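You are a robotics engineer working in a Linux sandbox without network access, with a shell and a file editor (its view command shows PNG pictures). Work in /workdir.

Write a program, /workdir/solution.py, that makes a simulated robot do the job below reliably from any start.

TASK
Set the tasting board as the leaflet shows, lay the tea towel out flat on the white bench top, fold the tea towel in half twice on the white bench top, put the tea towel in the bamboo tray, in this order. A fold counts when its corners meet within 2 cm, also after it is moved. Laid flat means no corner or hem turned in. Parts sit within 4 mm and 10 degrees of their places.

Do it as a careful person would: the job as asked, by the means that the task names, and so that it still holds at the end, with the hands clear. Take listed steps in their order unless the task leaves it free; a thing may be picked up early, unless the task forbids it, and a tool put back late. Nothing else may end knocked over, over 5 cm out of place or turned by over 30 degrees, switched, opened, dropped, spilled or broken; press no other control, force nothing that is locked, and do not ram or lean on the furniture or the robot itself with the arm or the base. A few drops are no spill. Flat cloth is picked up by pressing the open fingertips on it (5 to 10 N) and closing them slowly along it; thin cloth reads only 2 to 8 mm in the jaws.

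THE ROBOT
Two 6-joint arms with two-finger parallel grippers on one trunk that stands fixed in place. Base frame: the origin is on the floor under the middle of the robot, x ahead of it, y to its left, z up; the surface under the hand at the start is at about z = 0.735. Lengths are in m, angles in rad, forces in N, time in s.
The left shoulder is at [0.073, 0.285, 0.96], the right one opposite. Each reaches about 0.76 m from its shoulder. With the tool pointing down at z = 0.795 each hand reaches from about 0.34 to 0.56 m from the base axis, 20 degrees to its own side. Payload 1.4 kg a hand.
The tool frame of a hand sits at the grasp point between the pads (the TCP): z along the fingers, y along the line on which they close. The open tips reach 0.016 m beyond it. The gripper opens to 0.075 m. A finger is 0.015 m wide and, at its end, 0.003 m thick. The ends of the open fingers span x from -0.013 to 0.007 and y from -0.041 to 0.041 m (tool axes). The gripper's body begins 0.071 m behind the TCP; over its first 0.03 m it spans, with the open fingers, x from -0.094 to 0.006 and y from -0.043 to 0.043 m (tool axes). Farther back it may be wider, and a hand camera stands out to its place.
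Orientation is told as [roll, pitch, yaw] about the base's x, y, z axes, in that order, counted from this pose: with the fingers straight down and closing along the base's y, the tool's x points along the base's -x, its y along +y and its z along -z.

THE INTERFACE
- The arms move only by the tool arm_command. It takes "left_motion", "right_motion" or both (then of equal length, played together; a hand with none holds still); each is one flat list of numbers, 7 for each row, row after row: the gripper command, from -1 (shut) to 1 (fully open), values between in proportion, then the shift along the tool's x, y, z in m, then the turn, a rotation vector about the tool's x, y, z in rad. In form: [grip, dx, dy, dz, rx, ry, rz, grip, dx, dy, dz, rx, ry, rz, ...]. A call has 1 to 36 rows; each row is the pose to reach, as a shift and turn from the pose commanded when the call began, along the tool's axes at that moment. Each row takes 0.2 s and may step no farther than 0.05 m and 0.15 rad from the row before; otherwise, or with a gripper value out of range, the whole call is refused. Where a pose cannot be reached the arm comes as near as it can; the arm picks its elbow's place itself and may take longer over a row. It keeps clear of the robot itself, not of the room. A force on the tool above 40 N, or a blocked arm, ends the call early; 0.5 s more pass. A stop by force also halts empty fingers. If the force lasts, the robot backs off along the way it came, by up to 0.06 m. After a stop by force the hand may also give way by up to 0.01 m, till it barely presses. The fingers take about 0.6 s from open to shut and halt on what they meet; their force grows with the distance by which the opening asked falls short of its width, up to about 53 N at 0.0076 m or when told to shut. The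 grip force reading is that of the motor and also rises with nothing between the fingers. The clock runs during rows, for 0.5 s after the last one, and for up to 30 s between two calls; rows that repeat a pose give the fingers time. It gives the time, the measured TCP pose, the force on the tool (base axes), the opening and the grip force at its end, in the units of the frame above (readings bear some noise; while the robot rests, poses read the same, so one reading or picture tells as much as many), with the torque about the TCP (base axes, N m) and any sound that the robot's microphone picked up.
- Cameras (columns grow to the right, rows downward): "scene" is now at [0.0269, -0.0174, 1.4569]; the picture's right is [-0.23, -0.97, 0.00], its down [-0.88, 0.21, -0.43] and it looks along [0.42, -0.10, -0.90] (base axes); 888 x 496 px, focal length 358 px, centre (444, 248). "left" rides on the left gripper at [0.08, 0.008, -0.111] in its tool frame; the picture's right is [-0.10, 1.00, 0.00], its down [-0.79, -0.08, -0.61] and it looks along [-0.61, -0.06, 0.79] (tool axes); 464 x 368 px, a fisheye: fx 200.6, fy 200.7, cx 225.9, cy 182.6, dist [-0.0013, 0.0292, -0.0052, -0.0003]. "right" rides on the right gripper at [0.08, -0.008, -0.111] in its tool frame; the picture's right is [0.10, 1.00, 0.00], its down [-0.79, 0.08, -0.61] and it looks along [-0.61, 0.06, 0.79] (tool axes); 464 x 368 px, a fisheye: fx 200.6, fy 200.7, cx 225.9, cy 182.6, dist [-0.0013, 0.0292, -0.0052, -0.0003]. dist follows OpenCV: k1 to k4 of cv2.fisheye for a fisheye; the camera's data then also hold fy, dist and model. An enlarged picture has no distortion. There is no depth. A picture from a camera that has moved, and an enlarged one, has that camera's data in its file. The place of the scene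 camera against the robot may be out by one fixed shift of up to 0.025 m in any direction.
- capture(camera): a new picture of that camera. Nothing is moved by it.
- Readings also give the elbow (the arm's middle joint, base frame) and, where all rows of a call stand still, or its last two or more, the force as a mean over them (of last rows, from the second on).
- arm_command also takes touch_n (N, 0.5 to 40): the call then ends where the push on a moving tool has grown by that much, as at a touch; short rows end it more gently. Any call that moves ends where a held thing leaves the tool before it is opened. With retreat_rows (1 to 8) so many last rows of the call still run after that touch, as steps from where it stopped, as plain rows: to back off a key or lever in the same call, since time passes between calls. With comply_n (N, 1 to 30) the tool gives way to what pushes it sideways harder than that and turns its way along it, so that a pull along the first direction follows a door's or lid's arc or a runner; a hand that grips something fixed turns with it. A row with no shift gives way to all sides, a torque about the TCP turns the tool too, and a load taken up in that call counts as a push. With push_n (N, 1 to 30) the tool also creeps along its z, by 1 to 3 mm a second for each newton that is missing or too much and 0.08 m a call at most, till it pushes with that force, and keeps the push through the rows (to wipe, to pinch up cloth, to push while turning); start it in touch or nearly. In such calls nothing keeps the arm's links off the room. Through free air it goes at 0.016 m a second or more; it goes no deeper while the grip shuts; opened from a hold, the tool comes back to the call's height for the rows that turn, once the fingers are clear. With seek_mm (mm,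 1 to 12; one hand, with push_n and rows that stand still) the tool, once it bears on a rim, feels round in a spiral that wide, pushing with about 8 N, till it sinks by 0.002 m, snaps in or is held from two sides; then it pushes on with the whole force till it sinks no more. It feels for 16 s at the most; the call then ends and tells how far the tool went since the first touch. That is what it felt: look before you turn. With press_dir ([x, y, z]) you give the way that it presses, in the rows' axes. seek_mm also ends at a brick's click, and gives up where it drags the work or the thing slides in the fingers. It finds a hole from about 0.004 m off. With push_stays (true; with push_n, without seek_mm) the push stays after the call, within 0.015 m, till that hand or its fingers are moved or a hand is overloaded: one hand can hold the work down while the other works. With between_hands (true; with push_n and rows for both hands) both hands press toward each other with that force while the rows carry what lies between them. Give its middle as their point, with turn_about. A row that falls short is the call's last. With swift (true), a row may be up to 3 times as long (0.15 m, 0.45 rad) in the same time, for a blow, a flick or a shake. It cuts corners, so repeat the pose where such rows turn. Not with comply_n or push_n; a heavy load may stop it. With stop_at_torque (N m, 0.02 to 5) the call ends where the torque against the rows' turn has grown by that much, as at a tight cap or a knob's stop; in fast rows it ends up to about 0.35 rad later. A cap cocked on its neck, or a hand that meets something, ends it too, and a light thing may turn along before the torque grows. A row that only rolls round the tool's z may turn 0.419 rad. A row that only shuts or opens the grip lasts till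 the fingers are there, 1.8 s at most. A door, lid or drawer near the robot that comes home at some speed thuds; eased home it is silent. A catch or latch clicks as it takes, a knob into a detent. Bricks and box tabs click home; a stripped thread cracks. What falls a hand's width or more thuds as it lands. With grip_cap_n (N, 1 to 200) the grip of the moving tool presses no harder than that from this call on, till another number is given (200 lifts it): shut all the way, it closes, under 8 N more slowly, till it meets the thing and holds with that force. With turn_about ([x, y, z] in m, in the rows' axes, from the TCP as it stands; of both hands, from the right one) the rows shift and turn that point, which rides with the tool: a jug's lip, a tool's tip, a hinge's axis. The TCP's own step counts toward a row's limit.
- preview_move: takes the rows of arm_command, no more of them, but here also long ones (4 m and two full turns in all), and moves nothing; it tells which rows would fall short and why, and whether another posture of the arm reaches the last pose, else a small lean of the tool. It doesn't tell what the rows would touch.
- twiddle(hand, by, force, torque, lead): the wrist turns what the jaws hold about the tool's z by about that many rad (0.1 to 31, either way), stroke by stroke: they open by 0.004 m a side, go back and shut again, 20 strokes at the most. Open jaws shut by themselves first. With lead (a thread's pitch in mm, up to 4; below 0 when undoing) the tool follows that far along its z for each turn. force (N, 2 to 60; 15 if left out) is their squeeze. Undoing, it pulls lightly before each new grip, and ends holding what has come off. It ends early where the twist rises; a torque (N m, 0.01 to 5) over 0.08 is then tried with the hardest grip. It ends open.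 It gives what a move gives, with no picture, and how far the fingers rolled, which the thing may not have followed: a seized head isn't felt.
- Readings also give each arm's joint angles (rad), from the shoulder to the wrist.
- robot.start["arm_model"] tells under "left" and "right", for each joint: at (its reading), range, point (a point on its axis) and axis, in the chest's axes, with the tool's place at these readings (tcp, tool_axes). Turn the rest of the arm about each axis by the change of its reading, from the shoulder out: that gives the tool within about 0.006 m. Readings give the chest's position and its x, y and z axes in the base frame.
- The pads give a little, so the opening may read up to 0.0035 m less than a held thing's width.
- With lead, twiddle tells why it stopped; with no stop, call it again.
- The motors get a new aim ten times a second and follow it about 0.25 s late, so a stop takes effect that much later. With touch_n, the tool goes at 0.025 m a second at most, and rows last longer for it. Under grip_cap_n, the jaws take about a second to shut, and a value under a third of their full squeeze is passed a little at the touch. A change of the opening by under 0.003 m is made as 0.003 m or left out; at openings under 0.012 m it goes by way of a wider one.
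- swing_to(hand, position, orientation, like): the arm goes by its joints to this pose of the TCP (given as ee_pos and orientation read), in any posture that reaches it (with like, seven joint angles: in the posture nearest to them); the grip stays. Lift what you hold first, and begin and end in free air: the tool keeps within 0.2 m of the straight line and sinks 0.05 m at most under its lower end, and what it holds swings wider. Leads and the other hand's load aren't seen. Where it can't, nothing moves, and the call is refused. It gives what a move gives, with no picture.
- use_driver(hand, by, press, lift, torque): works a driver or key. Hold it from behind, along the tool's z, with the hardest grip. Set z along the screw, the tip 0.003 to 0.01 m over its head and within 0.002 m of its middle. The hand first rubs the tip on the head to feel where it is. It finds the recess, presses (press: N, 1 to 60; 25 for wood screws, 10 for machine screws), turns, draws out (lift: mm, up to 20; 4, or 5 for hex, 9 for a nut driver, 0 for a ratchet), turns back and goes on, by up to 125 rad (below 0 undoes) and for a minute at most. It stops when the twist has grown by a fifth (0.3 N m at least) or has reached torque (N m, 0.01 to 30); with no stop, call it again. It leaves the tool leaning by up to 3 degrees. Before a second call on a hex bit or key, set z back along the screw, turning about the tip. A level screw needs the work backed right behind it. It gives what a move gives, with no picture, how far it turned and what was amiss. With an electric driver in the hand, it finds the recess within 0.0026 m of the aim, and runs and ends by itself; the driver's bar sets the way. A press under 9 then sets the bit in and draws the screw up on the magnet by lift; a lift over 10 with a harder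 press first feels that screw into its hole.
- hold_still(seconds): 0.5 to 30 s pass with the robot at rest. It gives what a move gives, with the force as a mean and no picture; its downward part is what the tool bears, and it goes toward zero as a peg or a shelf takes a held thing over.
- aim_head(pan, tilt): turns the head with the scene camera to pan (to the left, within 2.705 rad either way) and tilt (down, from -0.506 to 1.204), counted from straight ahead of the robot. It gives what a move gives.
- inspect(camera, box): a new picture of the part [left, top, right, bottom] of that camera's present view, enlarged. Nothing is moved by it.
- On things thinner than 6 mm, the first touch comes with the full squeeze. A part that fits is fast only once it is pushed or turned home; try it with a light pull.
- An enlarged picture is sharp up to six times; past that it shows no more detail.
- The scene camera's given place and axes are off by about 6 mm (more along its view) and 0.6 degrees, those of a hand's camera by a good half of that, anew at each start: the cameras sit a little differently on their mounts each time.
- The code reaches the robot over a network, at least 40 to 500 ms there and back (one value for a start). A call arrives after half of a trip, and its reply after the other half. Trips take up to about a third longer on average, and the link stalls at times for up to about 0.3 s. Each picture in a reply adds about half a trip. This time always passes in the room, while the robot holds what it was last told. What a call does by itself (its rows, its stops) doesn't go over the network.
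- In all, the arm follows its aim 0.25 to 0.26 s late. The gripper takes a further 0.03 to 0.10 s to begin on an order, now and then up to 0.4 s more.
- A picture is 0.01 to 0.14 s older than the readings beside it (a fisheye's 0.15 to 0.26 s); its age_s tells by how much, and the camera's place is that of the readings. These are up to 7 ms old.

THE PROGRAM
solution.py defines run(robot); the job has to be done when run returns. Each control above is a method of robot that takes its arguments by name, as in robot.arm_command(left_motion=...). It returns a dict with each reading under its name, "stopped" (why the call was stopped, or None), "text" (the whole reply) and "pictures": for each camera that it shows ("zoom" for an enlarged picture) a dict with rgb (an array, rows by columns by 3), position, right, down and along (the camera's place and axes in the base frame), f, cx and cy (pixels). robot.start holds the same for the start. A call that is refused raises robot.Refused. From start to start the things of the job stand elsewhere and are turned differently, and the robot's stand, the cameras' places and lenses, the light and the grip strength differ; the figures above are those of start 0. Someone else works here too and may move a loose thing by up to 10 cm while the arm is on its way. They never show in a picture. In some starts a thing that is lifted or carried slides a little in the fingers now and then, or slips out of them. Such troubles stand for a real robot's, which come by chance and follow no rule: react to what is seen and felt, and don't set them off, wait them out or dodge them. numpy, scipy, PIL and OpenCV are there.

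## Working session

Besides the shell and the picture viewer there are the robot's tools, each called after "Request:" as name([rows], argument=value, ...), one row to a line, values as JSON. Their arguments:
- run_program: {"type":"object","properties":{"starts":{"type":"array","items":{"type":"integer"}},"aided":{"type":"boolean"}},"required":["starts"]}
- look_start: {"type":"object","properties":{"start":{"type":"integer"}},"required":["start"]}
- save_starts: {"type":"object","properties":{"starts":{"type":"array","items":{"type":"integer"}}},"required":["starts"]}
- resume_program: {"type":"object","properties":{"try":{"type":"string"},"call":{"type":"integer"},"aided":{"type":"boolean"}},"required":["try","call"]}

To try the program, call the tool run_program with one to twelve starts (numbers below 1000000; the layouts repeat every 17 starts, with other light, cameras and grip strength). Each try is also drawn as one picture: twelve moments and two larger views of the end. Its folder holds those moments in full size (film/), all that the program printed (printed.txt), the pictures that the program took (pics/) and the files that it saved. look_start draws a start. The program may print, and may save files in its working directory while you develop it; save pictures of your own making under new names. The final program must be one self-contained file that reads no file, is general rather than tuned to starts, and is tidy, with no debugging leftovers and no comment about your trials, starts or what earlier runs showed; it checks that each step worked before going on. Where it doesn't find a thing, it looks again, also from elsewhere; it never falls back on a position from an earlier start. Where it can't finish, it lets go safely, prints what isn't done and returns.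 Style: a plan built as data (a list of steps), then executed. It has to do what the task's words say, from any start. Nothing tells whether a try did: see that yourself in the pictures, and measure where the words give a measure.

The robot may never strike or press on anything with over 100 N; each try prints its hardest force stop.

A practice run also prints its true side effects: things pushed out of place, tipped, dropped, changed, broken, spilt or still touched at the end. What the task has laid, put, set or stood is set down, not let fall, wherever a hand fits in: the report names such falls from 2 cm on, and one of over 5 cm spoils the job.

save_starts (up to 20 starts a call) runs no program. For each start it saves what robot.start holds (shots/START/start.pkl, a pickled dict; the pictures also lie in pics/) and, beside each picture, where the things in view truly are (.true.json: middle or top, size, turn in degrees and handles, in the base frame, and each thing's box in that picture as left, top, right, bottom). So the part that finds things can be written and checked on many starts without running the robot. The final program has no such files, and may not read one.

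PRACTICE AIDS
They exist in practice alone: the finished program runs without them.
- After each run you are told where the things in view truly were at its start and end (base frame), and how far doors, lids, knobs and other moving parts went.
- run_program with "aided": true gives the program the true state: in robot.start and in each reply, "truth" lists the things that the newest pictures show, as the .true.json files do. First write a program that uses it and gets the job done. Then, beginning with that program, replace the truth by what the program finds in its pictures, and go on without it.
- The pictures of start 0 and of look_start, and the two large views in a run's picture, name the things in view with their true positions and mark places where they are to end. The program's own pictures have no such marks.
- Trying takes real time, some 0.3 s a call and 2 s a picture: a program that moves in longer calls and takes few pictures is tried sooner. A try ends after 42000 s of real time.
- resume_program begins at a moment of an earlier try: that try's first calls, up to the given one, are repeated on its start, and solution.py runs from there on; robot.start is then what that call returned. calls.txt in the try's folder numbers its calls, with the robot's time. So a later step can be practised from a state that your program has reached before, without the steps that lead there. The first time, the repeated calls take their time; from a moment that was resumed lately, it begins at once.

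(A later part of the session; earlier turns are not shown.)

```bash
cd /workdir; ls; ls dev src; wc -l src/*.py
```

```text
dev
mont.py
pics
runs
shots
solution.py
src
start0
dev:
__pycache__
build.py
cams.py
collect1.py
d7.pkl
fitk.py
hook.py
k0.py
layouts.py
lib.py
mock.py
nips.py
rig0.py
rounds.py
show.py
t1.py
t10.py
t11.py
t12.py
t13.py
t14.py
t15.py
t16.py
t17.py
t18.py
t19.py
t2.py
t20.py
t21.py
t3.py
t4.py
t5.py
t6.py
t7.py
t8.py
t9.py
tops.py
variants.py
x1.py
x2.py
x3.py

src:
a_base.py
b_arm.py
c_view.py
d_space.py
d_things.py
e_find.py
f_world.py
g_tea.py
h_cloth.py
i_hands.py
j_towel.py
z_plan.py
   108 src/a_base.py
   276 src/b_arm.py
   267 src/c_view.py
    95 src/d_space.py
   117 src/d_things.py
   182 src/e_find.py
   201 src/f_world.py
   285 src/g_tea.py
   114 src/h_cloth.py
   212 src/i_hands.py
   319 src/j_towel.py
    62 src/z_plan.py
  2238 total
```

```bash
cd /workdir; cat src/i_hands.py
```

```text
# ---------------------------------------------------------------- holding cloth

LAYER = 0.0018  # what a pinched layer reads in the jaws

# A place to pinch: the spot between the fingertips, the way from the inner finger to the outer one, the opening,
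# and what a turn from the best way costs.
Nip = namedtuple("Nip", "spot way opening cost")
Pinch = namedtuple("Pinch", "ease nip tool")


def tips_at(point, R):
    """The tool's pose with the lowest edge of its fingertips at a point."""
    return Pose(np.asarray(point, float) - tips_of(Pose(np.zeros(3), R)), R)


def tips_of(pose):
    return pose([0.0065 * np.clip(-4 * pose.R[2, 0], -1, 1), 0, TIP])


def arms_gap(poses, balls):
    """How much room the two hands, and the forearms behind them, leave each other in these poses."""
    left, right = (poses[hand](balls[::2, :3]) for hand in SIDES)
    hands = (norm(left[:, None] - right) - balls[::2, 3:] - balls[::2, 3]).min()
    left, right = (np.linspace(*arm_at(hand, joints_for(hand, poses[hand]))[1][[2, 4]], 7) for hand in SIDES)
    return min(hands - 0.035, norm(left[:, None] - right).min() - 0.13)


def pinch_options(job, room, hand, nips):
    """The ways for a hand to pinch at one of these nips, the best first."""
    balls, options = hand_balls(nips[0].opening), []
    for nip, half, lean in itertools.product(nips, (0, np.pi), LEANS):
        yaw = wrap(bearing(nip.way) + np.pi / 2 + half)
        tool = tips_at(at(nip.spot, BENCH_Z + 0.001), tool_axes(yaw, lean))
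        reach = job.rig.slack(hand, tool)
        reach = min(reach, job.rig.slack(hand, tool.shifted(0.05 * UP)) + 0.15) / 0.6 if reach > 0 else 0.0
        clear = room.gap(tool, balls) / 0.012 if reach > 0 else 0.0
        if clear > 0.1:
            cost = 0.4 * lean ** 2 + nip.cost + 0.12 * abs(wrap(yaw - facing_out(hand, nip.spot)))
            cost += sum(0.3 for who, tried in job.failed
                        if who == hand and norm(tried.p - tool.p) < 0.015 and norm(rotvec(tried.R.T @ tool.R)) < 0.2)
            options.append(Pinch(min(reach, clear, 1.0) - cost, nip, tool))
    return sorted(options, key=lambda option: -option.ease)


def plan_pinches(job, nips, tray_open=False):
    """The best pinches among these nips (by hand) that leave the arms room for each other; None if there are none."""
    if not all(nips.values()):
        return None
    room, balls = Room(job.blocks(tray_open=tray_open)), hand_balls(0.03)
    options = [pinch_options(job, room, hand, each)[:16] for hand, each in nips.items()]
    for choice in sorted(itertools.product(*options), key=lambda pinches: -sum(each.ease for each in pinches)):
        pinches = dict(zip(nips, choice))
        if len(choice) == 1 or arms_gap({hand: each.tool for hand, each in pinches.items()}, balls) > 0:
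            return pinches
    return None


def ease_of(pinches):
    return min(each.ease for each in pinches.values()) if pinches else -9.0


def can_pinch(job, pinches):
    """Whether the robot would bring the hands to these pinches and let them press."""
    return job.rig.can_go({hand: job.way_to(hand, each.tool) + [each.tool.shifted(by * UP) for by in (0.04, 0.0, -0.02)]
                           for hand, each in pinches.items()})


def sight_cloth(job, hand, cloth, spot, reach, shift):
    """Sets a hand right by the towel's outline round a spot, as both cameras see it."""
    view, edge, known = job.hand_view(hand), cloth.edge_near(spot, reach), upright(at(spot, cloth.chart.z))
    hidden = job.finger_mask(hand, view) + opened((view.light < 0.3) & ~is_cloth(view), 2)
    fit = fit_pose([view], lambda eye, _: [edge], known, [*shift, 0.004, 0.004, 0.015], [0.014, 0.009, 0.005, 0.003],
                   [hidden], near=0.002)
    dbg("cloth seen", hand, (fit.pose.p - known.p) * 1e3, np.degrees(rotvec(fit.pose.R)), fit.share)
    if fit.share > 0.45:
        job.rig.register(hand, [view], fit.pose, known)


def tune(job, hand):
    """Has a hand look at the tray or the board, unless it has been set right by one of them."""
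    if hand in job.sighted:
        return
    slab = min((slab for slab in (job.tray, job.board) if slab), key=lambda s: norm((s.p - shoulder(hand))[:2]))
    yaw = facing_out(hand, slab.p)
    pose = Pose(at(slab.p[:2] - 0.06 * heading(yaw), 0.87), tool_axes(yaw, 0.1))
    job.come_to({hand: drawn_in(job.rig, hand, pose, 0.4)}, 0.05)
    view = job.hand_view(hand)
    if slab is job.tray:
        job.sight_tray(hand, view)
    else:
        job.sight_board(hand, view, job.on_board())


def pinch(job, cloth, pinches, reach, layers=1):
    """Presses the open fingertips on the towel and shuts them."""
    rig = job.rig
    job.failed += [(hand, each.tool) for hand, each in pinches.items()]
    opening = max(each.nip.opening for each in pinches.values())
    job.come_to({hand: drawn_in(rig, hand, each.tool.shifted(0.035 * UP), 0.05) for hand, each in pinches.items()}, opening)
    for hand, each in pinches.items():
        sight_cloth(job, hand, cloth, each.nip.spot, reach, [0.007, 0.007, 0.003])
    astray = dict(pinches)
    for attempt in range(3):
        ways = {}
        for hand, each in astray.items():
            miss = at(rig.pose(hand).p - each.tool.p, 0) * (attempt > 0)
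            aim = each.tool.shifted(-0.6 * miss)
            ways[hand] = [rig.pose(hand).shifted(0.015 * UP)] * (attempt > 0) + [aim.shifted(0.016 * UP), aim]
        rig.move(ways, pace=0.012, force=-V["force"] * UP)
        for hand, each in list(astray.items()):
            sunk = each.tool.p[2] + 0.001 * (layers - 1) - rig.pose(hand).p[2]
            rig.offset[hand] = rig.offset[hand] + sunk * UP
            sight_cloth(job, hand, cloth, each.nip.spot, reach, [0.005, 0.005, 0.0005])
            dbg("pressed", hand, sunk * 1e3, (rig.pose(hand).p - each.tool.p) * 1e3, rig.state[hand + "_contact_force"])
            if norm((rig.pose(hand).p - each.tool.p)[:2]) < 0.0035:
                del astray[hand]
        if not astray:
            break
    dbg("TRUE", "pressed")
    rig.grip(pinches, 0.0, rows=V["rows"], grip_cap_n=200)
    rig.grip(pinches, 0.0, rows=2)
    dbg("TRUE", "shut")
    haul(job, {hand: [rig.pose(hand).shifted(0.015 * UP)] for hand in pinches}, pace=0.008)
    dbg("TRUE", "lifted")
    del job.failed[-len(pinches):]


def haul(job, ways, **options):
    """Moves hands that hold the towel, and checks that they still do."""
    rig = job.rig
    for _ in range(4):
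        stop = None
        try:
            rig.move(ways, **options)
        except Stopped as stopped:
            stop = stopped
            dbg("haul stopped", str(stop))
        if min(rig.width(hand) for hand in ways) < 0.35 * LAYER:
            raise Trouble("the fingers don't hold the towel")
        if stop is None:
            return
        if "left the" not in str(stop):
            break
        hand, way = next(iter(ways.items()))
        passed = np.argmin([norm(pose.p - rig.pose(hand).p) for pose in way])
        ways = {hand: way[min(passed + 1, len(way) - 1):] for hand, way in ways.items()}
    raise stop


HOLDING_BALLS = hand_balls(0.03)
HOLDING_TRIALS = sorted((abs(tilt) + 2 * abs(turn), tilt, turn)
                        for tilt in np.arange(-4, 12) * 0.12 for turn in np.arange(-5, 6) * 0.25)


def holding_at(job, room, hand, point, R, limit=np.inf):
    """The strain and the pose of a hand with its fingertips at a point and axes as like R as the arm can have them."""
    axis, best = -at(across(heading(facing_out(hand, point))), 0), (limit, None)
    for cost, tilt, turn in HOLDING_TRIALS:
        if cost >= best[0]:
            break
        pose = tips_at(point, rot(axis * tilt) @ rot(UP * turn) @ R)
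        cost += 3 * max(0.5 - job.rig.slack(hand, pose), 0)
        if cost < best[0]:
            low = (pose(HOLDING_BALLS[:, :3])[:, 2] - HOLDING_BALLS[:, 3])[HOLDING_BALLS[:, 2] < -0.04].min()
            cost += 150 * (max(0.012 - room.gap(pose, HOLDING_BALLS), 0) + max(TRAY_RIM_Z + 0.005 - low, 0))
            best = min(best, (cost, pose), key=lambda option: option[0])
    return best


def along(job, points, axes):
    """Ways (by hand) for fingertips that go through points, with axes like these."""
    room = Room(job.blocks(tray_open=True))
    return {hand: [holding_at(job, room, hand, point, axes[hand])[1] for point in points[hand]] for hand in points}


def trail(goal, way, length, drag):
    """The points through which hanging cloth of a length is laid down so that it trails, ending at the goal."""
    return [goal - at(way, 0) * (length + drag) * share + UP * (rise * length + over)
            for share, rise, over in ((1, 1, 0.03), (0.93, 0.95, 0.003), (0.7, 0.66, 0), (0.45, 0.36, 0.002),
                                      (0.2, 0.09, 0.005), (0, 0, 0.006))]


def release(job, slides, opening):
    """Opens the fingers as they slide on, and lifts them clear."""
    rig = job.rig
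    rig.move({hand: [rig.pose(hand).shifted(at(slide, 0))] for hand, slide in slides.items()}, opening, pace=0.008)
    rig.grip(slides, opening, rows=2)
    dbg("TRUE", "opened")
    lift_off(job, slides)


def lift_off(job, hands):
    rig = job.rig
    rig.move({hand: [job.over(hand, rig.pose(hand), rig.pose(hand).p[2] + 0.05, 0.02)] for hand in hands}, pace=0.015)


def smooth_out(job, outward, opening):
    """Undoes the pinches: presses the held corners on the bench and opens the fingers as they stroke outward."""
    rig = job.rig
    down = {hand: rig.pose(hand).shifted(at(-V["back"] * way, BENCH_Z + 0.001 - tips_of(rig.pose(hand))[2]))
            for hand, way in outward.items()}
    rig.move({hand: [pose] for hand, pose in down.items()}, pace=0.005, force=-V["press"] * UP)
    dbg("TRUE", "down")
    for hand in outward:
        dbg("pic", job.hand_view(hand) and 0)
    shares = np.arange(1, 6) / 5
    rig.play({hand: [(rig.aim[hand].shifted(at(way, 0) * share * (opening / 2 + V["back"] + V["stroke"])), share * opening)
                     for share in shares] for hand, way in outward.items()})
    dbg("TRUE", "opened")
    for hand in outward:
        dbg("pic", job.hand_view(hand) and 0)
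    lift_off(job, outward)
```

```bash
cd /workdir; cat src/j_towel.py src/z_plan.py; cat dev/x2.py dev/variants.py dev/hook.py
```

```text
# ---------------------------------------------------------------- spreading, folding and putting away the towel

SQUARE = np.array([[-1, -1], [1, -1], [1, 1], [-1, 1]])  # near right, far right, far left, near left
HEM = 0.008  # how far inside the towel's edge the fingertips stand


def look_at_towel(job, layers=1):
    view = job.survey()
    points = cloth_points(view, job.bench)
    close = job.rig.zoom("scene", view, np.concatenate([points + 0.03 * way for way in (*np.eye(3), *-np.eye(3))]))
    dbg("TRUE", "look")
    return Cloth(close, points, BENCH_Z + 0.001 * layers)


def border_of(corners):
    return np.concatenate([np.linspace(a, b, 6, endpoint=False) for a, b in zip(corners, np.roll(corners, -1, 0))])


def choose_place(job):
    """The pose for the flat towel that has the most room round it and its corners in easy reach."""
    room, half = Room(job.blocks()), TOWEL_SIDE / 2
    rim = border_of(SQUARE * half)
    run_up = np.linspace([half + 0.05, -half], [half + 0.05, half], 6)

    def cost(place):
        border, corners = place(lifted(rim, 0.0)), place(lifted(SQUARE * half, 0.0))
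        reach = norm((corners - [shoulder(hand) for hand in ("right", "right", "left", "left")])[:, :2])
        shortfalls = [0.08 - room.distance(border).min(), 0.04 - room.distance(place(lifted(run_up, 0.0))).min(),
                      0.06 + beyond_edge(job.bench, BENCH_HALF, corners).max(), 0.3 - corners[:, 0].min(),
                      reach.max() - 0.52, 0.1 * abs(place.yaw)]
        return np.maximum(shortfalls, 0) ** 2 @ [1.5, 0.5, 2, 1, 1, 1]

    return min((upright([x, y, BENCH_Z], yaw) for x in np.arange(0.36, 0.52, 0.01) for y in np.arange(-0.2, 0.4, 0.015)
                for yaw in np.arange(-4, 5) * 0.1), key=cost)


def corner_nips(cloth, point, along_edge, along_side):
    """The nips with the outer finger in a corner, from the directions of the edge to be held and of the other one."""
    outer, nips = cloth.inset(point, V["inset"]), []
    side, opening = np.sign(cross(along_edge, along_side)), V["opening"]
    for angle in np.arange(-1, 8) * np.pi / 12:
        inward = heading(bearing(along_edge) + side * angle)
        if cloth.depth_at(outer + np.outer([0.5, 1], opening * inward)).min() > 0.6 * V["inset"]:
            nips.append(Nip(outer + opening / 2 * inward, -inward, opening, 0.5 * abs(angle - V["angle"])))
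    return nips


def pair_worth(cloth, a, b):
    """How likely two corners, b next along the outline from a, are the ends of one hem."""
    apart = norm(a.point - b.point)
    length = min(apart / TOWEL_SIDE, 1.0) if apart < 1.12 * TOWEL_SIDE else 0.3
    return (a.trust + 0.1) * (b.trust + 0.1) * length / (1 + min(cloth.bow(a, b) / 0.04, 1.5))


def choose_corners(job, cloth, doubt):
    """Pinches at the two corners that promise to open the towel most; doubt mixes the choice up."""
    corners = [corner._replace(trust=corner.trust * math.exp(doubt * job.chance.normal())) for corner in cloth.corners()]
    pairs = sorted(itertools.permutations(corners, 2), key=lambda pair: -pair_worth(cloth, *pair))
    best = (0.0, None)
    for a, b in pairs[:14]:
        worth = pair_worth(cloth, a, b)
        if worth < best[0]:
            break
        nips = [corner_nips(cloth, a.point, a.ahead, a.back), corner_nips(cloth, b.point, b.back, b.ahead)]
        for hands, edge in ((("left", "right"), a.point - b.point), (("right", "left"), b.point - a.point)):
            turn = abs(wrap(bearing(edge) - np.pi / 2))
            pinches = plan_pinches(job, dict(zip(hands, nips))) if turn < 1.75 else None
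            merit = worth * np.clip(ease_of(pinches) + 0.5 - 0.25 * turn, 0.05, 1.0)
            if pinches and merit > best[0] and can_pinch(job, pinches):
                best = (merit, pinches, a.trust, b.trust)
    if best[1] is None:
        raise Trouble("no two corners of the towel are in reach")
    dbg("pair", best[0], *best[2:], *[(h, p.nip.spot.round(3).tolist(), round(tool_yaw(p.tool), 2), round(p.ease, 2)) for h, p in best[1].items()])
    return best[1]


def held_edge(points):
    """The middle between the hands' points, and the way from the right one to the left one."""
    return (points["left"] + points["right"]) / 2, (points["left"] - points["right"])[:2]


def side_by_side(middles, edge):
    return {hand: [middle + side / 2 * at(edge, 0) for middle in middles] for hand, side in SIDES.items()}


def lift_by_edge(job, pinches, high, turn):
    """Lifts the held edge till its middle is at a point, turning it on the way; gives the hands' axes there."""
    middle, edge = held_edge({hand: tips_of(job.rig.pose(hand)) for hand in SIDES})
    ways = {hand: [] for hand in SIDES}
    for share, rise in ((0.05, 0.25), (0.25, 0.6), (0.6, 0.9), (1.0, 1.0)):
        spin, point = rot(UP * turn * share), middle + (high - middle) * [share, share, rise]
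        step = along(job, side_by_side([point], spin @ at(edge, 0)), {hand: spin @ pinches[hand].tool.R for hand in SIDES})
        ways = {hand: way + step[hand] for hand, way in ways.items()}
    haul(job, ways)
    return {hand: way[-1].R for hand, way in ways.items()}


def hang_and_lay(job, cloth, pinches):
    """Lifts the towel by two corners, stretches it between them and trails it down onto its place."""
    rig, place = job.rig, job.place
    pinch(job, cloth, pinches, 0.07)
    middle, edge = held_edge({hand: tips_of(rig.pose(hand)) for hand in SIDES})
    way = place.R[:, 0] * np.sign(cross(edge, cloth.middle - middle[:2]))
    turn = wrap(bearing(place.R[:, 1]) - bearing(edge))
    high = at(place.p, BENCH_Z + 1.08 * TOWEL_SIDE)
    axes, apart = lift_by_edge(job, pinches, high, turn), norm(edge)
    for wanted in np.arange(apart + 0.012, 1.4 * TOWEL_SIDE, 0.02):
        haul(job, along(job, side_by_side([high], wanted * place.R[:, 1]), axes), pace=0.01)
        apart = norm(tips_of(rig.pose("left")) - tips_of(rig.pose("right")))
        dbg("stretch", wanted, apart, rig.width("left"), rig.width("right"))
        if wanted - apart > 0.012:
            break
    dbg("TRUE", "hung")
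    for hand in SIDES:
        dbg("pic", job.hand_view(hand) and 0)
    axes = {hand: rot(UP * turn) @ tool_axes(tool_yaw(pinches[hand].tool), 0.1) for hand in SIDES}
    goal = place.p + way * (TOWEL_SIDE / 2 - 0.02) + V["height"] * UP
    ways = along(job, side_by_side(trail(goal, way, TOWEL_SIDE, V["drag"]), (apart - 0.005) * place.R[:, 1]), axes)
    dbg("lay", way, np.degrees(turn), [[round(float(rig.slack(h, p)), 1) for p in w] for h, w in ways.items()])
    haul(job, {hand: way[:1] for hand, way in ways.items()})
    rig.grip(SIDES, 0.0, rows=3)
    haul(job, {hand: way[1:] for hand, way in ways.items()}, pace=0.025)
    dbg("TRUE", "laid")
    outward = {hand: (rot(UP * turn) @ at(pinches[hand].nip.way, 0))[:2] for hand in SIDES}
    if V["press"]:
        smooth_out(job, {hand: unit(out + V["forward"] * way[:2]) for hand, out in outward.items()}, V["opening"])
    else:
        release(job, {hand: V["stroke"] * out for hand, out in outward.items()}, V["opening"])


def lies_flat(cloth):
    quad = cloth.quad()
    sides, diagonals = sides_of(quad), norm(quad[:2] - quad[2:])
    dbg("flat?", cloth.area, sides, diagonals, cloth.misses(quad))
    return (np.all(np.abs(sides - TOWEL_SIDE) < 0.03) and np.ptp(sides) < 0.018 and np.ptp(diagonals) < 0.025
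            and cloth.misses(quad).max() < V["miss"] and cloth.area > 0.96 * sides[:2].prod())


def spread(job):
    """Lays the towel out flat."""
    job.survey()
    for hand in SIDES:
        tune(job, hand)
    for attempt in range(12):
        cloth = look_at_towel(job)
        job.place = choose_place(job)
        if next_round(lies_flat(cloth)):
            job.folds = []
            return
        hang_and_lay(job, cloth, choose_corners(job, cloth, 0.1 * min(attempt, 4)))
    raise Trouble("the towel doesn't come out flat")


def crease_pinches(job, ends, opening):
    """Pinches at both ends of a line across the towel, closing across that line."""
    line = unit(ends[1] - ends[0])
    nips = [[Nip(end + side * HEM * line, across(line), opening, 0.0)] for end, side in zip(ends, (1, -1))]
    return max((plan_pinches(job, dict(zip(hands, nips))) for hands in itertools.permutations(SIDES)), key=ease_of)


def plan_lay(job, pinches, length, next_ease):
    """Where to trail the doubled towel down: the middle of its crease, the turn, and the way that the crease goes."""
    room, solid = Room(job.blocks(tray_open=True)), Room(job.blocks())
    start, edge = held_edge({hand: at(each.nip.spot, BENCH_Z) for hand, each in pinches.items()})
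    options = []
    for turn, side, dx, dy in itertools.product(np.arange(-6, 7) * np.pi / 12, (1, -1), (-0.09, -0.06, -0.03, 0), (-0.06, -0.03, 0, 0.03, 0.06)):
        line = rot(UP * turn) @ at(edge, 0)
        way, middle = side * at(across(unit(line)), 0), job.place.p + [dx, dy, 0]
        goal = middle + way * length / 2
        corners = np.array([goal - back * way + end * (line / 2 + HEM * unit(line))
                            for back, end in ((0, -1), (0, 1), (length + 0.04, 1), (length + 0.04, -1))])
        cost = 40 * max(0.04 - solid.distance(border_of(corners)).min(), 0) + 0.1 * abs(turn) + norm(goal - start)
        cost += 40 * max(0.03 + beyond_edge(job.bench, BENCH_HALF, corners).max(), 0)
        options.append((cost, turn, goal, way, line, middle))
    best = (6.0, None)
    for cost, turn, goal, way, line, middle in sorted(options, key=lambda option: option[0]):
        for point in trail(goal, way, length, V["fold_drag"])[::-5]:
            poses = {}
            for hand, (tips,) in side_by_side([point], line).items():
                strain, poses[hand] = holding_at(job, room, hand, tips, rot(UP * turn) @ pinches[hand].tool.R, 2 * (best[0] - cost))
                cost += strain / 2
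            if not all(poses.values()) or arms_gap(poses, HOLDING_BALLS) < 0:
                break
        else:
            cost += 2 * (1 - next_ease(middle[:2], way[:2], unit(line[:2])))
            best = min(best, (cost, (goal, turn, way)), key=lambda option: option[0])
    if best[1] is None:
        raise Trouble("there is no room in reach for folding the towel")
    dbg("lay plan", best[0], best[1][0], np.degrees(best[1][1]), best[1][2])
    return best[1]


def fold_by_crease(job, cloth, pinches, length, layers, next_ease):
    """Lifts the towel by the line of its crease, so that the halves hang together, and trails them down."""
    rig = job.rig
    goal, turn, way = plan_lay(job, pinches, length, next_ease)
    pinch(job, cloth, pinches, 0.2, layers)
    points = trail(goal + V["fold_height"] * UP, way, length, V["fold_drag"])
    middle, _ = held_edge({hand: tips_of(rig.pose(hand)) for hand in SIDES})
    lift_by_edge(job, pinches, at(middle, points[0][2]), 0.0)
    dbg("TRUE", "hung")
    lift_by_edge(job, pinches, points[0], turn)
    rig.grip(SIDES, 0.0, rows=3)
    _, edge = held_edge({hand: tips_of(rig.pose(hand)) for hand in SIDES})
    edge = rot(UP * turn) @ at(held_edge({hand: each.nip.spot for hand, each in pinches.items()})[1], 0)
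    haul(job, along(job, side_by_side(points[1:], edge), {hand: rot(UP * turn) @ pinches[hand].tool.R for hand in SIDES}), pace=0.02)
    dbg("TRUE", "laid")
    for hand in SIDES:
        dbg("pic", job.hand_view(hand) and 0)
    release(job, {hand: V["fold_slide"] * way for hand in SIDES}, 0.024)
    job.folds = [(rot(UP * turn) @ at(fold, 0))[:2] for fold in job.folds] + [-way[:2]]


def midlines(quad):
    """The two lines that halve a rectangle, the shorter first."""
    middles = (quad + np.roll(quad, -1, 0)) / 2
    return sorted((middles[0::2], middles[1::2]), key=lambda ends: norm(ends[0] - ends[1]))


def fold_once(job):
    cloth = look_at_towel(job)
    job.place = job.place or choose_place(job)
    pinches = max((crease_pinches(job, ends, V["fold_opening"]) for ends in midlines(cloth.quad())), key=ease_of)
    if not pinches:
        raise Trouble("the towel's sides are out of reach")

    def next_ease(middle, way, line):
        return ease_of(crease_pinches(job, [middle + side * TOWEL_SIDE / 4 * way for side in (1, -1)], V["second_opening"]))

    fold_by_crease(job, cloth, pinches, TOWEL_SIDE / 2, 1, next_ease)
    cloth = look_at_towel(job, 2)
    dbg("FOLD1", sides_of(cloth.quad()), sides_of(cloth.box()), cloth.misses(cloth.quad()))


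def stack_nips(corner, inward, opening):
    """The nips at the corner where the towel's four corners lie on each other."""
    outer = corner + V["stack_inset"] * inward
    return [Nip(outer + opening / 2 * way, -way, opening, 0.5 * abs(turn))
            for turn in np.arange(-2, 3) * 0.3 for way in [heading(bearing(inward) + turn)]]


def fold_again(job):
    cloth = look_at_towel(job, 2)
    V.update(force=V["second_force"])
    pinches = crease_pinches(job, midlines(cloth.quad())[0], V["second_opening"])
    if not pinches:
        raise Trouble("the towel's middle is out of reach")
    _, edge = held_edge({hand: each.nip.spot for hand, each in pinches.items()})
    loose = np.sign(job.folds[0] @ edge)

    def next_ease(middle, way, line):
        out = unit(loose * line - way)
        corner = middle + out * TOWEL_SIDE / 4 * math.sqrt(2)
        toward = out @ unit(job.tray.p[:2] - middle)
        return ease_of(plan_pinches(job, {"left": stack_nips(corner, -out, V["stack_opening"])[2:3]})) - 0.5 * (1 - toward)

    fold_by_crease(job, cloth, pinches, TOWEL_SIDE / 2, 2, next_ease)
    cloth = look_at_towel(job, 4)
    dbg("FOLD2", sides_of(cloth.quad()), sides_of(cloth.box()), cloth.misses(cloth.quad()))


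def put_in_tray(job):
    """Takes the towel by its four corners and draws it over the rim into the tray."""
    rig, hand = job.rig, "left"
    cloth = look_at_towel(job, 4)
    V.update(force=V["stack_force"])
    quad = cloth.quad()
    middle, corner = quad.mean(0), quad[np.argmax(quad @ sum(job.folds))]
    out = unit(corner - middle)
    pinches = plan_pinches(job, {hand: stack_nips(corner, -out, V["stack_opening"])})
    if not pinches:
        raise Trouble("the folded towel is out of reach")
    tool, room, options = pinches[hand].tool, Room(job.blocks(tray_open=True)), []
    reach, length = norm(pinches[hand].nip.spot - middle), 2 * norm(corner - middle)
    for quarter in range(4):
        way = heading(job.tray.yaw + (quarter + 0.5) * np.pi / 2)
        turn = wrap(bearing(way) - bearing(out))
        goal, R = at(job.tray.p[:2] + reach * way, TRAY_FLOOR_Z + 0.006), tool_axes(tool_yaw(tool) + turn, 0.1)
        strain = holding_at(job, room, hand, goal, R)[0] + holding_at(job, room, hand, trail(goal, way, length, 0)[0], R)[0]
        options.append((strain + 0.5 * abs(turn) - way @ unit(job.tray.p[:2] - middle), goal, way, R))
    _, goal, way, R = min(options, key=lambda option: option[0])
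    pinch(job, cloth, pinches, 0.12, 4)
    start = tips_of(rig.pose(hand))
    if V["carry"] == "hang":
        points = trail(goal, way, length - 0.03, 0.0)
        points[0][2] += 0.015
        up = at(start - 0.5 * length * at(out, 0), points[0][2])
        haul(job, along(job, {hand: [start + [0.2, 0.2, 0.5] * (up - start), up]}, {hand: tool.R}), pace=0.025)
        dbg("TRUE", "up")
        haul(job, along(job, {hand: points[:1]}, {hand: R}), pace=0.025)
        rig.grip([hand], 0.0, rows=3)
    else:
        height = TRAY_RIM_Z + V["carry"]
        points = [at(goal[:2] - back * way, z) for back, z in ((0.2, height), (0.1, height), (0.03, TRAY_RIM_Z + 0.01), (0, goal[2]))]
        haul(job, along(job, {hand: [at(start, height)]}, {hand: tool.R}), pace=0.02)
        dbg("TRUE", "up")
    haul(job, along(job, {hand: points}, {hand: R}), pace=0.015)
    dbg("TRUE", "down")
    dbg("pic", job.hand_view(hand) and 0)
    release(job, {hand: 0.008 * way}, 0.024)
    look_at_towel(job, 4)


def put_cloth_down(job, hands):
    """Lowers whatever these hands still hold of the towel onto the bench, and lets it go."""
    rig = job.rig
    holding = [hand for hand in hands if rig.width(hand) > 0.35 * LAYER and rig.pose(hand).p[2] > BENCH_Z + 0.05]
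    if len(holding) == 1:
        empty = OTHER[holding[0]]
        rig.grip([empty], 0.036)
        rig.move({empty: way_round(rig, empty, rig.pose(empty), parked(empty))})
    if holding:
        tips = {hand: tips_of(rig.pose(hand)) for hand in holding}
        middle = sum(tips.values()) / len(tips)
        over = at(job.place.p + 0.07 * job.place.R[:, 0], max(middle[2], BENCH_Z + 0.1))
        down = at(job.place.p - 0.1 * job.place.R[:, 0], BENCH_Z + 0.025)
        points = {hand: [p + at(tip - middle, 0) for p in (over, (over + down) / 2, down)] for hand, tip in tips.items()}
        rig.move(along(job, points, {hand: tool_axes(tool_yaw(rig.pose(hand)), 0.1) for hand in holding}))
    release(job, {hand: np.zeros(2) for hand in holding or hands}, 0.036)
# ---------------------------------------------------------------- the plan

def get_ready(job):
    with contextlib.suppress(Trouble, AttributeError):
        job.rig.call("aim_head", pan=0.0, tilt=1.05)
    job.survey()


def finish(job):
    job.park()


def let_go_safely(job):
    """Sets down what the hands hold and lifts them clear."""
    rig = job.rig
    shut = [hand for hand in SIDES if hand not in job.held and rig.width(hand) < 0.02]
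    if job.place and shut:
        put_cloth_down(job, shut)
    for hand in SIDES:
        if hand in job.held and rig.width(hand) > job.held[hand].kind.width - 0.008:
            kind, held = job.held[hand]
            now = rig.pose(hand) @ held
            spots = [p for p in free_spots(job, kind) if rig.slack(hand, tool_for(job, hand, Pose(p, now.R))) > 0.3]
            stand_on_bench(job, hand, upright(min(spots, key=lambda p: norm(p - now.p), default=at(now.p, BENCH_Z)), now.yaw))
        job.held.pop(hand, None)
        if rig.pose(hand).p[2] < 0.885:
            rig.grip([hand], min(max(rig.width(hand) + 0.01, rig.opening[hand]), FULL_OPENING))
            rig.move({hand: job.rising(hand)})


Step = namedtuple("Step", "name action arguments tries")
PLAN = [
    Step("look the bench over", get_ready, (), 3),
    *(Step(f"put the {seat.name} in its place", place_part, (seat,), 6) for seat in SEATS),
    Step("lay the towel out flat", spread, (), 3),
    Step("fold the towel in half", fold_once, (), 2),
    Step("fold the towel in half again", fold_again, (), 2),
    Step("put the towel in the tray", put_in_tray, (), 2),
    Step("take the hands clear", finish, (), 2),
]


def carry_out(job, step):
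    for _ in range(step.tries):
        try:
            step.action(job, *step.arguments)
            return True
        except Trouble as trouble:
            print(f"{step.name}: {trouble}")
            with contextlib.suppress(Trouble):
                let_go_safely(job)
    return False


def run(robot):
    job = Job(robot)
    for number, step in enumerate(PLAN):
        dbg("STEP", step.name)
        if not carry_out(job, step):
            print("Not done:", "; ".join(left.name for left in PLAN[number:]))
            return
    print("Done.")
import os
START=int(os.getcwd().rsplit('start',1)[1].split('_')[0]) if 'start' in os.getcwd() else 0
H=np.pi/2
V=dict(force=7.0,rows=4,inset=0.007,opening=0.036,angle=H/2,drag=0.04,height=0.004,press=4.0,back=0.008,stroke=0.008,forward=0.0,miss=0.008,
  fold_opening=0.036,fold_drag=0.03,fold_height=0.003,fold_slide=0.02,second_opening=0.04,second_force=7.0,
  stack_inset=0.016,stack_opening=0.04,stack_force=7.0,carry=0.03,tea=True,least=4,most=8)
exec(open('/workdir/dev/variants.py').read())
V.update(VARIANTS.get(START,{}))
_R=dict(n=0,rng=np.random.default_rng(START))
def next_round(flat):
    n=_R['n']; _R['n']+=1
    if flat and n>=V['least'] or n>=V['most']: return True
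    if ROUNDS:
        k=(START+n)%len(ROUNDS); V.update(ROUNDS[k]); dbg('ROUND',k,ROUNDS[k])
    return False
def main(robot):
    job=Job(robot); dbg('V',START,V)
    for step in PLAN:
        if step.action is place_part and not V['tea']: continue
        dbg('STEP',step.name)
        ok=carry_out(job,step._replace(tries=8) if step.action is spread else step)
        t=_towel()
        if t and step.action in (spread,fold_once,fold_again,put_in_tray):
            C=np.array(t['own_corners']); print(step.action.__name__,ok,t.get('lies_open'),(np.sort(norm(C[:,None]-C)[np.triu_indices(4,1)])*1000).round().astype(int))
        if not ok: break
def _r(angle,opening,press,back,stroke,forward=0.0,height=0.004): return dict(angle=angle,opening=opening,press=press,back=back,stroke=stroke,forward=forward,height=height)
ROUNDS=[_r(H/2,.036,4,.008,.008),_r(0,.036,4,.008,.008,0.5),_r(H/2,.028,4,.0,.015),_r(H,.036,4,.008,.008),_r(H/2,.036,0,0,0.0,height=0.012),_r(0,.028,4,.008,.018),_r(H/2,.036,4,.016,.018)]
VARIANTS={
 1:dict(),
 2:dict(carry='hang',fold_slide=0.0),
 3:dict(second_force=12,stack_force=12,fold_opening=0.028),
 4:dict(second_opening=0.055,stack_opening=0.055,carry='hang'),
 5:dict(second_opening=0.03,stack_opening=0.03,fold_opening=0.028,carry=0.05),
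 6:dict(second_force=4,stack_force=4,fold_height=0.01),
 7:dict(second_opening=0.055,stack_opening=0.055,second_force=12,stack_force=12,fold_slide=0.035),
 10:dict(stack_inset=0.025,fold_drag=0.01),
 11:dict(stack_inset=0.008,carry='hang',fold_height=0.01,fold_slide=0.0),
 13:dict(second_force=18,stack_force=18,carry=0.05),
 14:dict(fold_opening=0.022,stack_inset=0.0,stack_opening=0.05),
 15:dict(rows=8,carry='hang'),
}
VARIANTS={k+170:v for k,v in VARIANTS.items()}
import time as _time, pickle as _pickle, traceback as _tb
np.set_printoptions(precision=3,suppress=True,linewidth=200)
_log=open('dbg.txt','w'); _S=dict(n=0,rig=None,t0=_time.time(),views=[])
def _towel():
    t=[x for x in _S.get('truth') or [] if x['name']=='tea towel' and 'own_corners' in x]; return t[0] if t else None
def dbg(*a):
    if a and isinstance(a[0],str) and a[0]=='TRUE':
        t=_towel(); r=_S['rig']
        if not t: return
        C=np.array(t['own_corners']); _S.setdefault('marks',[]).append(dict(n=_S['n'],tag=a[1],C=C,open=t.get('lies_open'),top=t['top_z'],tools={h:tuple(r.pose(h)) for h in SIDES},w={h:r.width(h) for h in SIDES}))
        a=a+(t.get('lies_open'),t['top_z'],(C*1000).round().astype(int).tolist(),*[(h[0],(tips_of(r.pose(h))*1000).round().astype(int).tolist(),round(r.width(h)*1000,1)) for h in SIDES if r.pose(h).p[0]>0.1])
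    r=_S['rig']; t=r.state.get('clock',0) if r else 0
    print(f"{_S['n']:4d} {t:6.1f}",*[np.round(x,4) if isinstance(x,(float,np.ndarray,np.floating)) else x for x in a],file=_log,flush=True)
_call=Rig.call
def _c(self,tool,**k):
    _S['rig']=self; r=_call(self,tool,**k); _S['n']+=1
    if r.get('truth') is not None: _S['truth']=r['truth']
    return r
Rig.call=_c
_view=Rig.view
def _v(self,camera,picture,white=None):
    v=_view(self,camera,picture,white)
    _S['views'].append(dict(n=_S['n'],cam=camera,pic={k:(cv2.imencode('.png',x)[1] if k=='rgb' else x) for k,x in picture.items()},white=v.white,pose=tuple(v.pose),truth=_S.get('truth'),tools={h:tuple(self.pose(h)) for h in SIDES},state={k:x for k,x in self.state.items() if k not in('pictures','text','truth','arm_model')}))
    return v
Rig.view=_v
_print=print
def print(*a,**k):
    if 'file' not in k: dbg('PRINT',*a)
    _print(*a,**k)
_run=run
def run(robot):
    try: globals().get('main',_run)(robot)
    except Exception:
        dbg(_tb.format_exc()); _print(_tb.format_exc()[-600:])
    finally:
        _pickle.dump(_S['views'],open('views.pkl','wb')); _pickle.dump(_S.get('marks',[]),open('marks.pkl','wb')); _print('real',int(_time.time()-_S['t0']),'clock',_S['rig'].state.get('clock'),'calls',_S['n'])
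```

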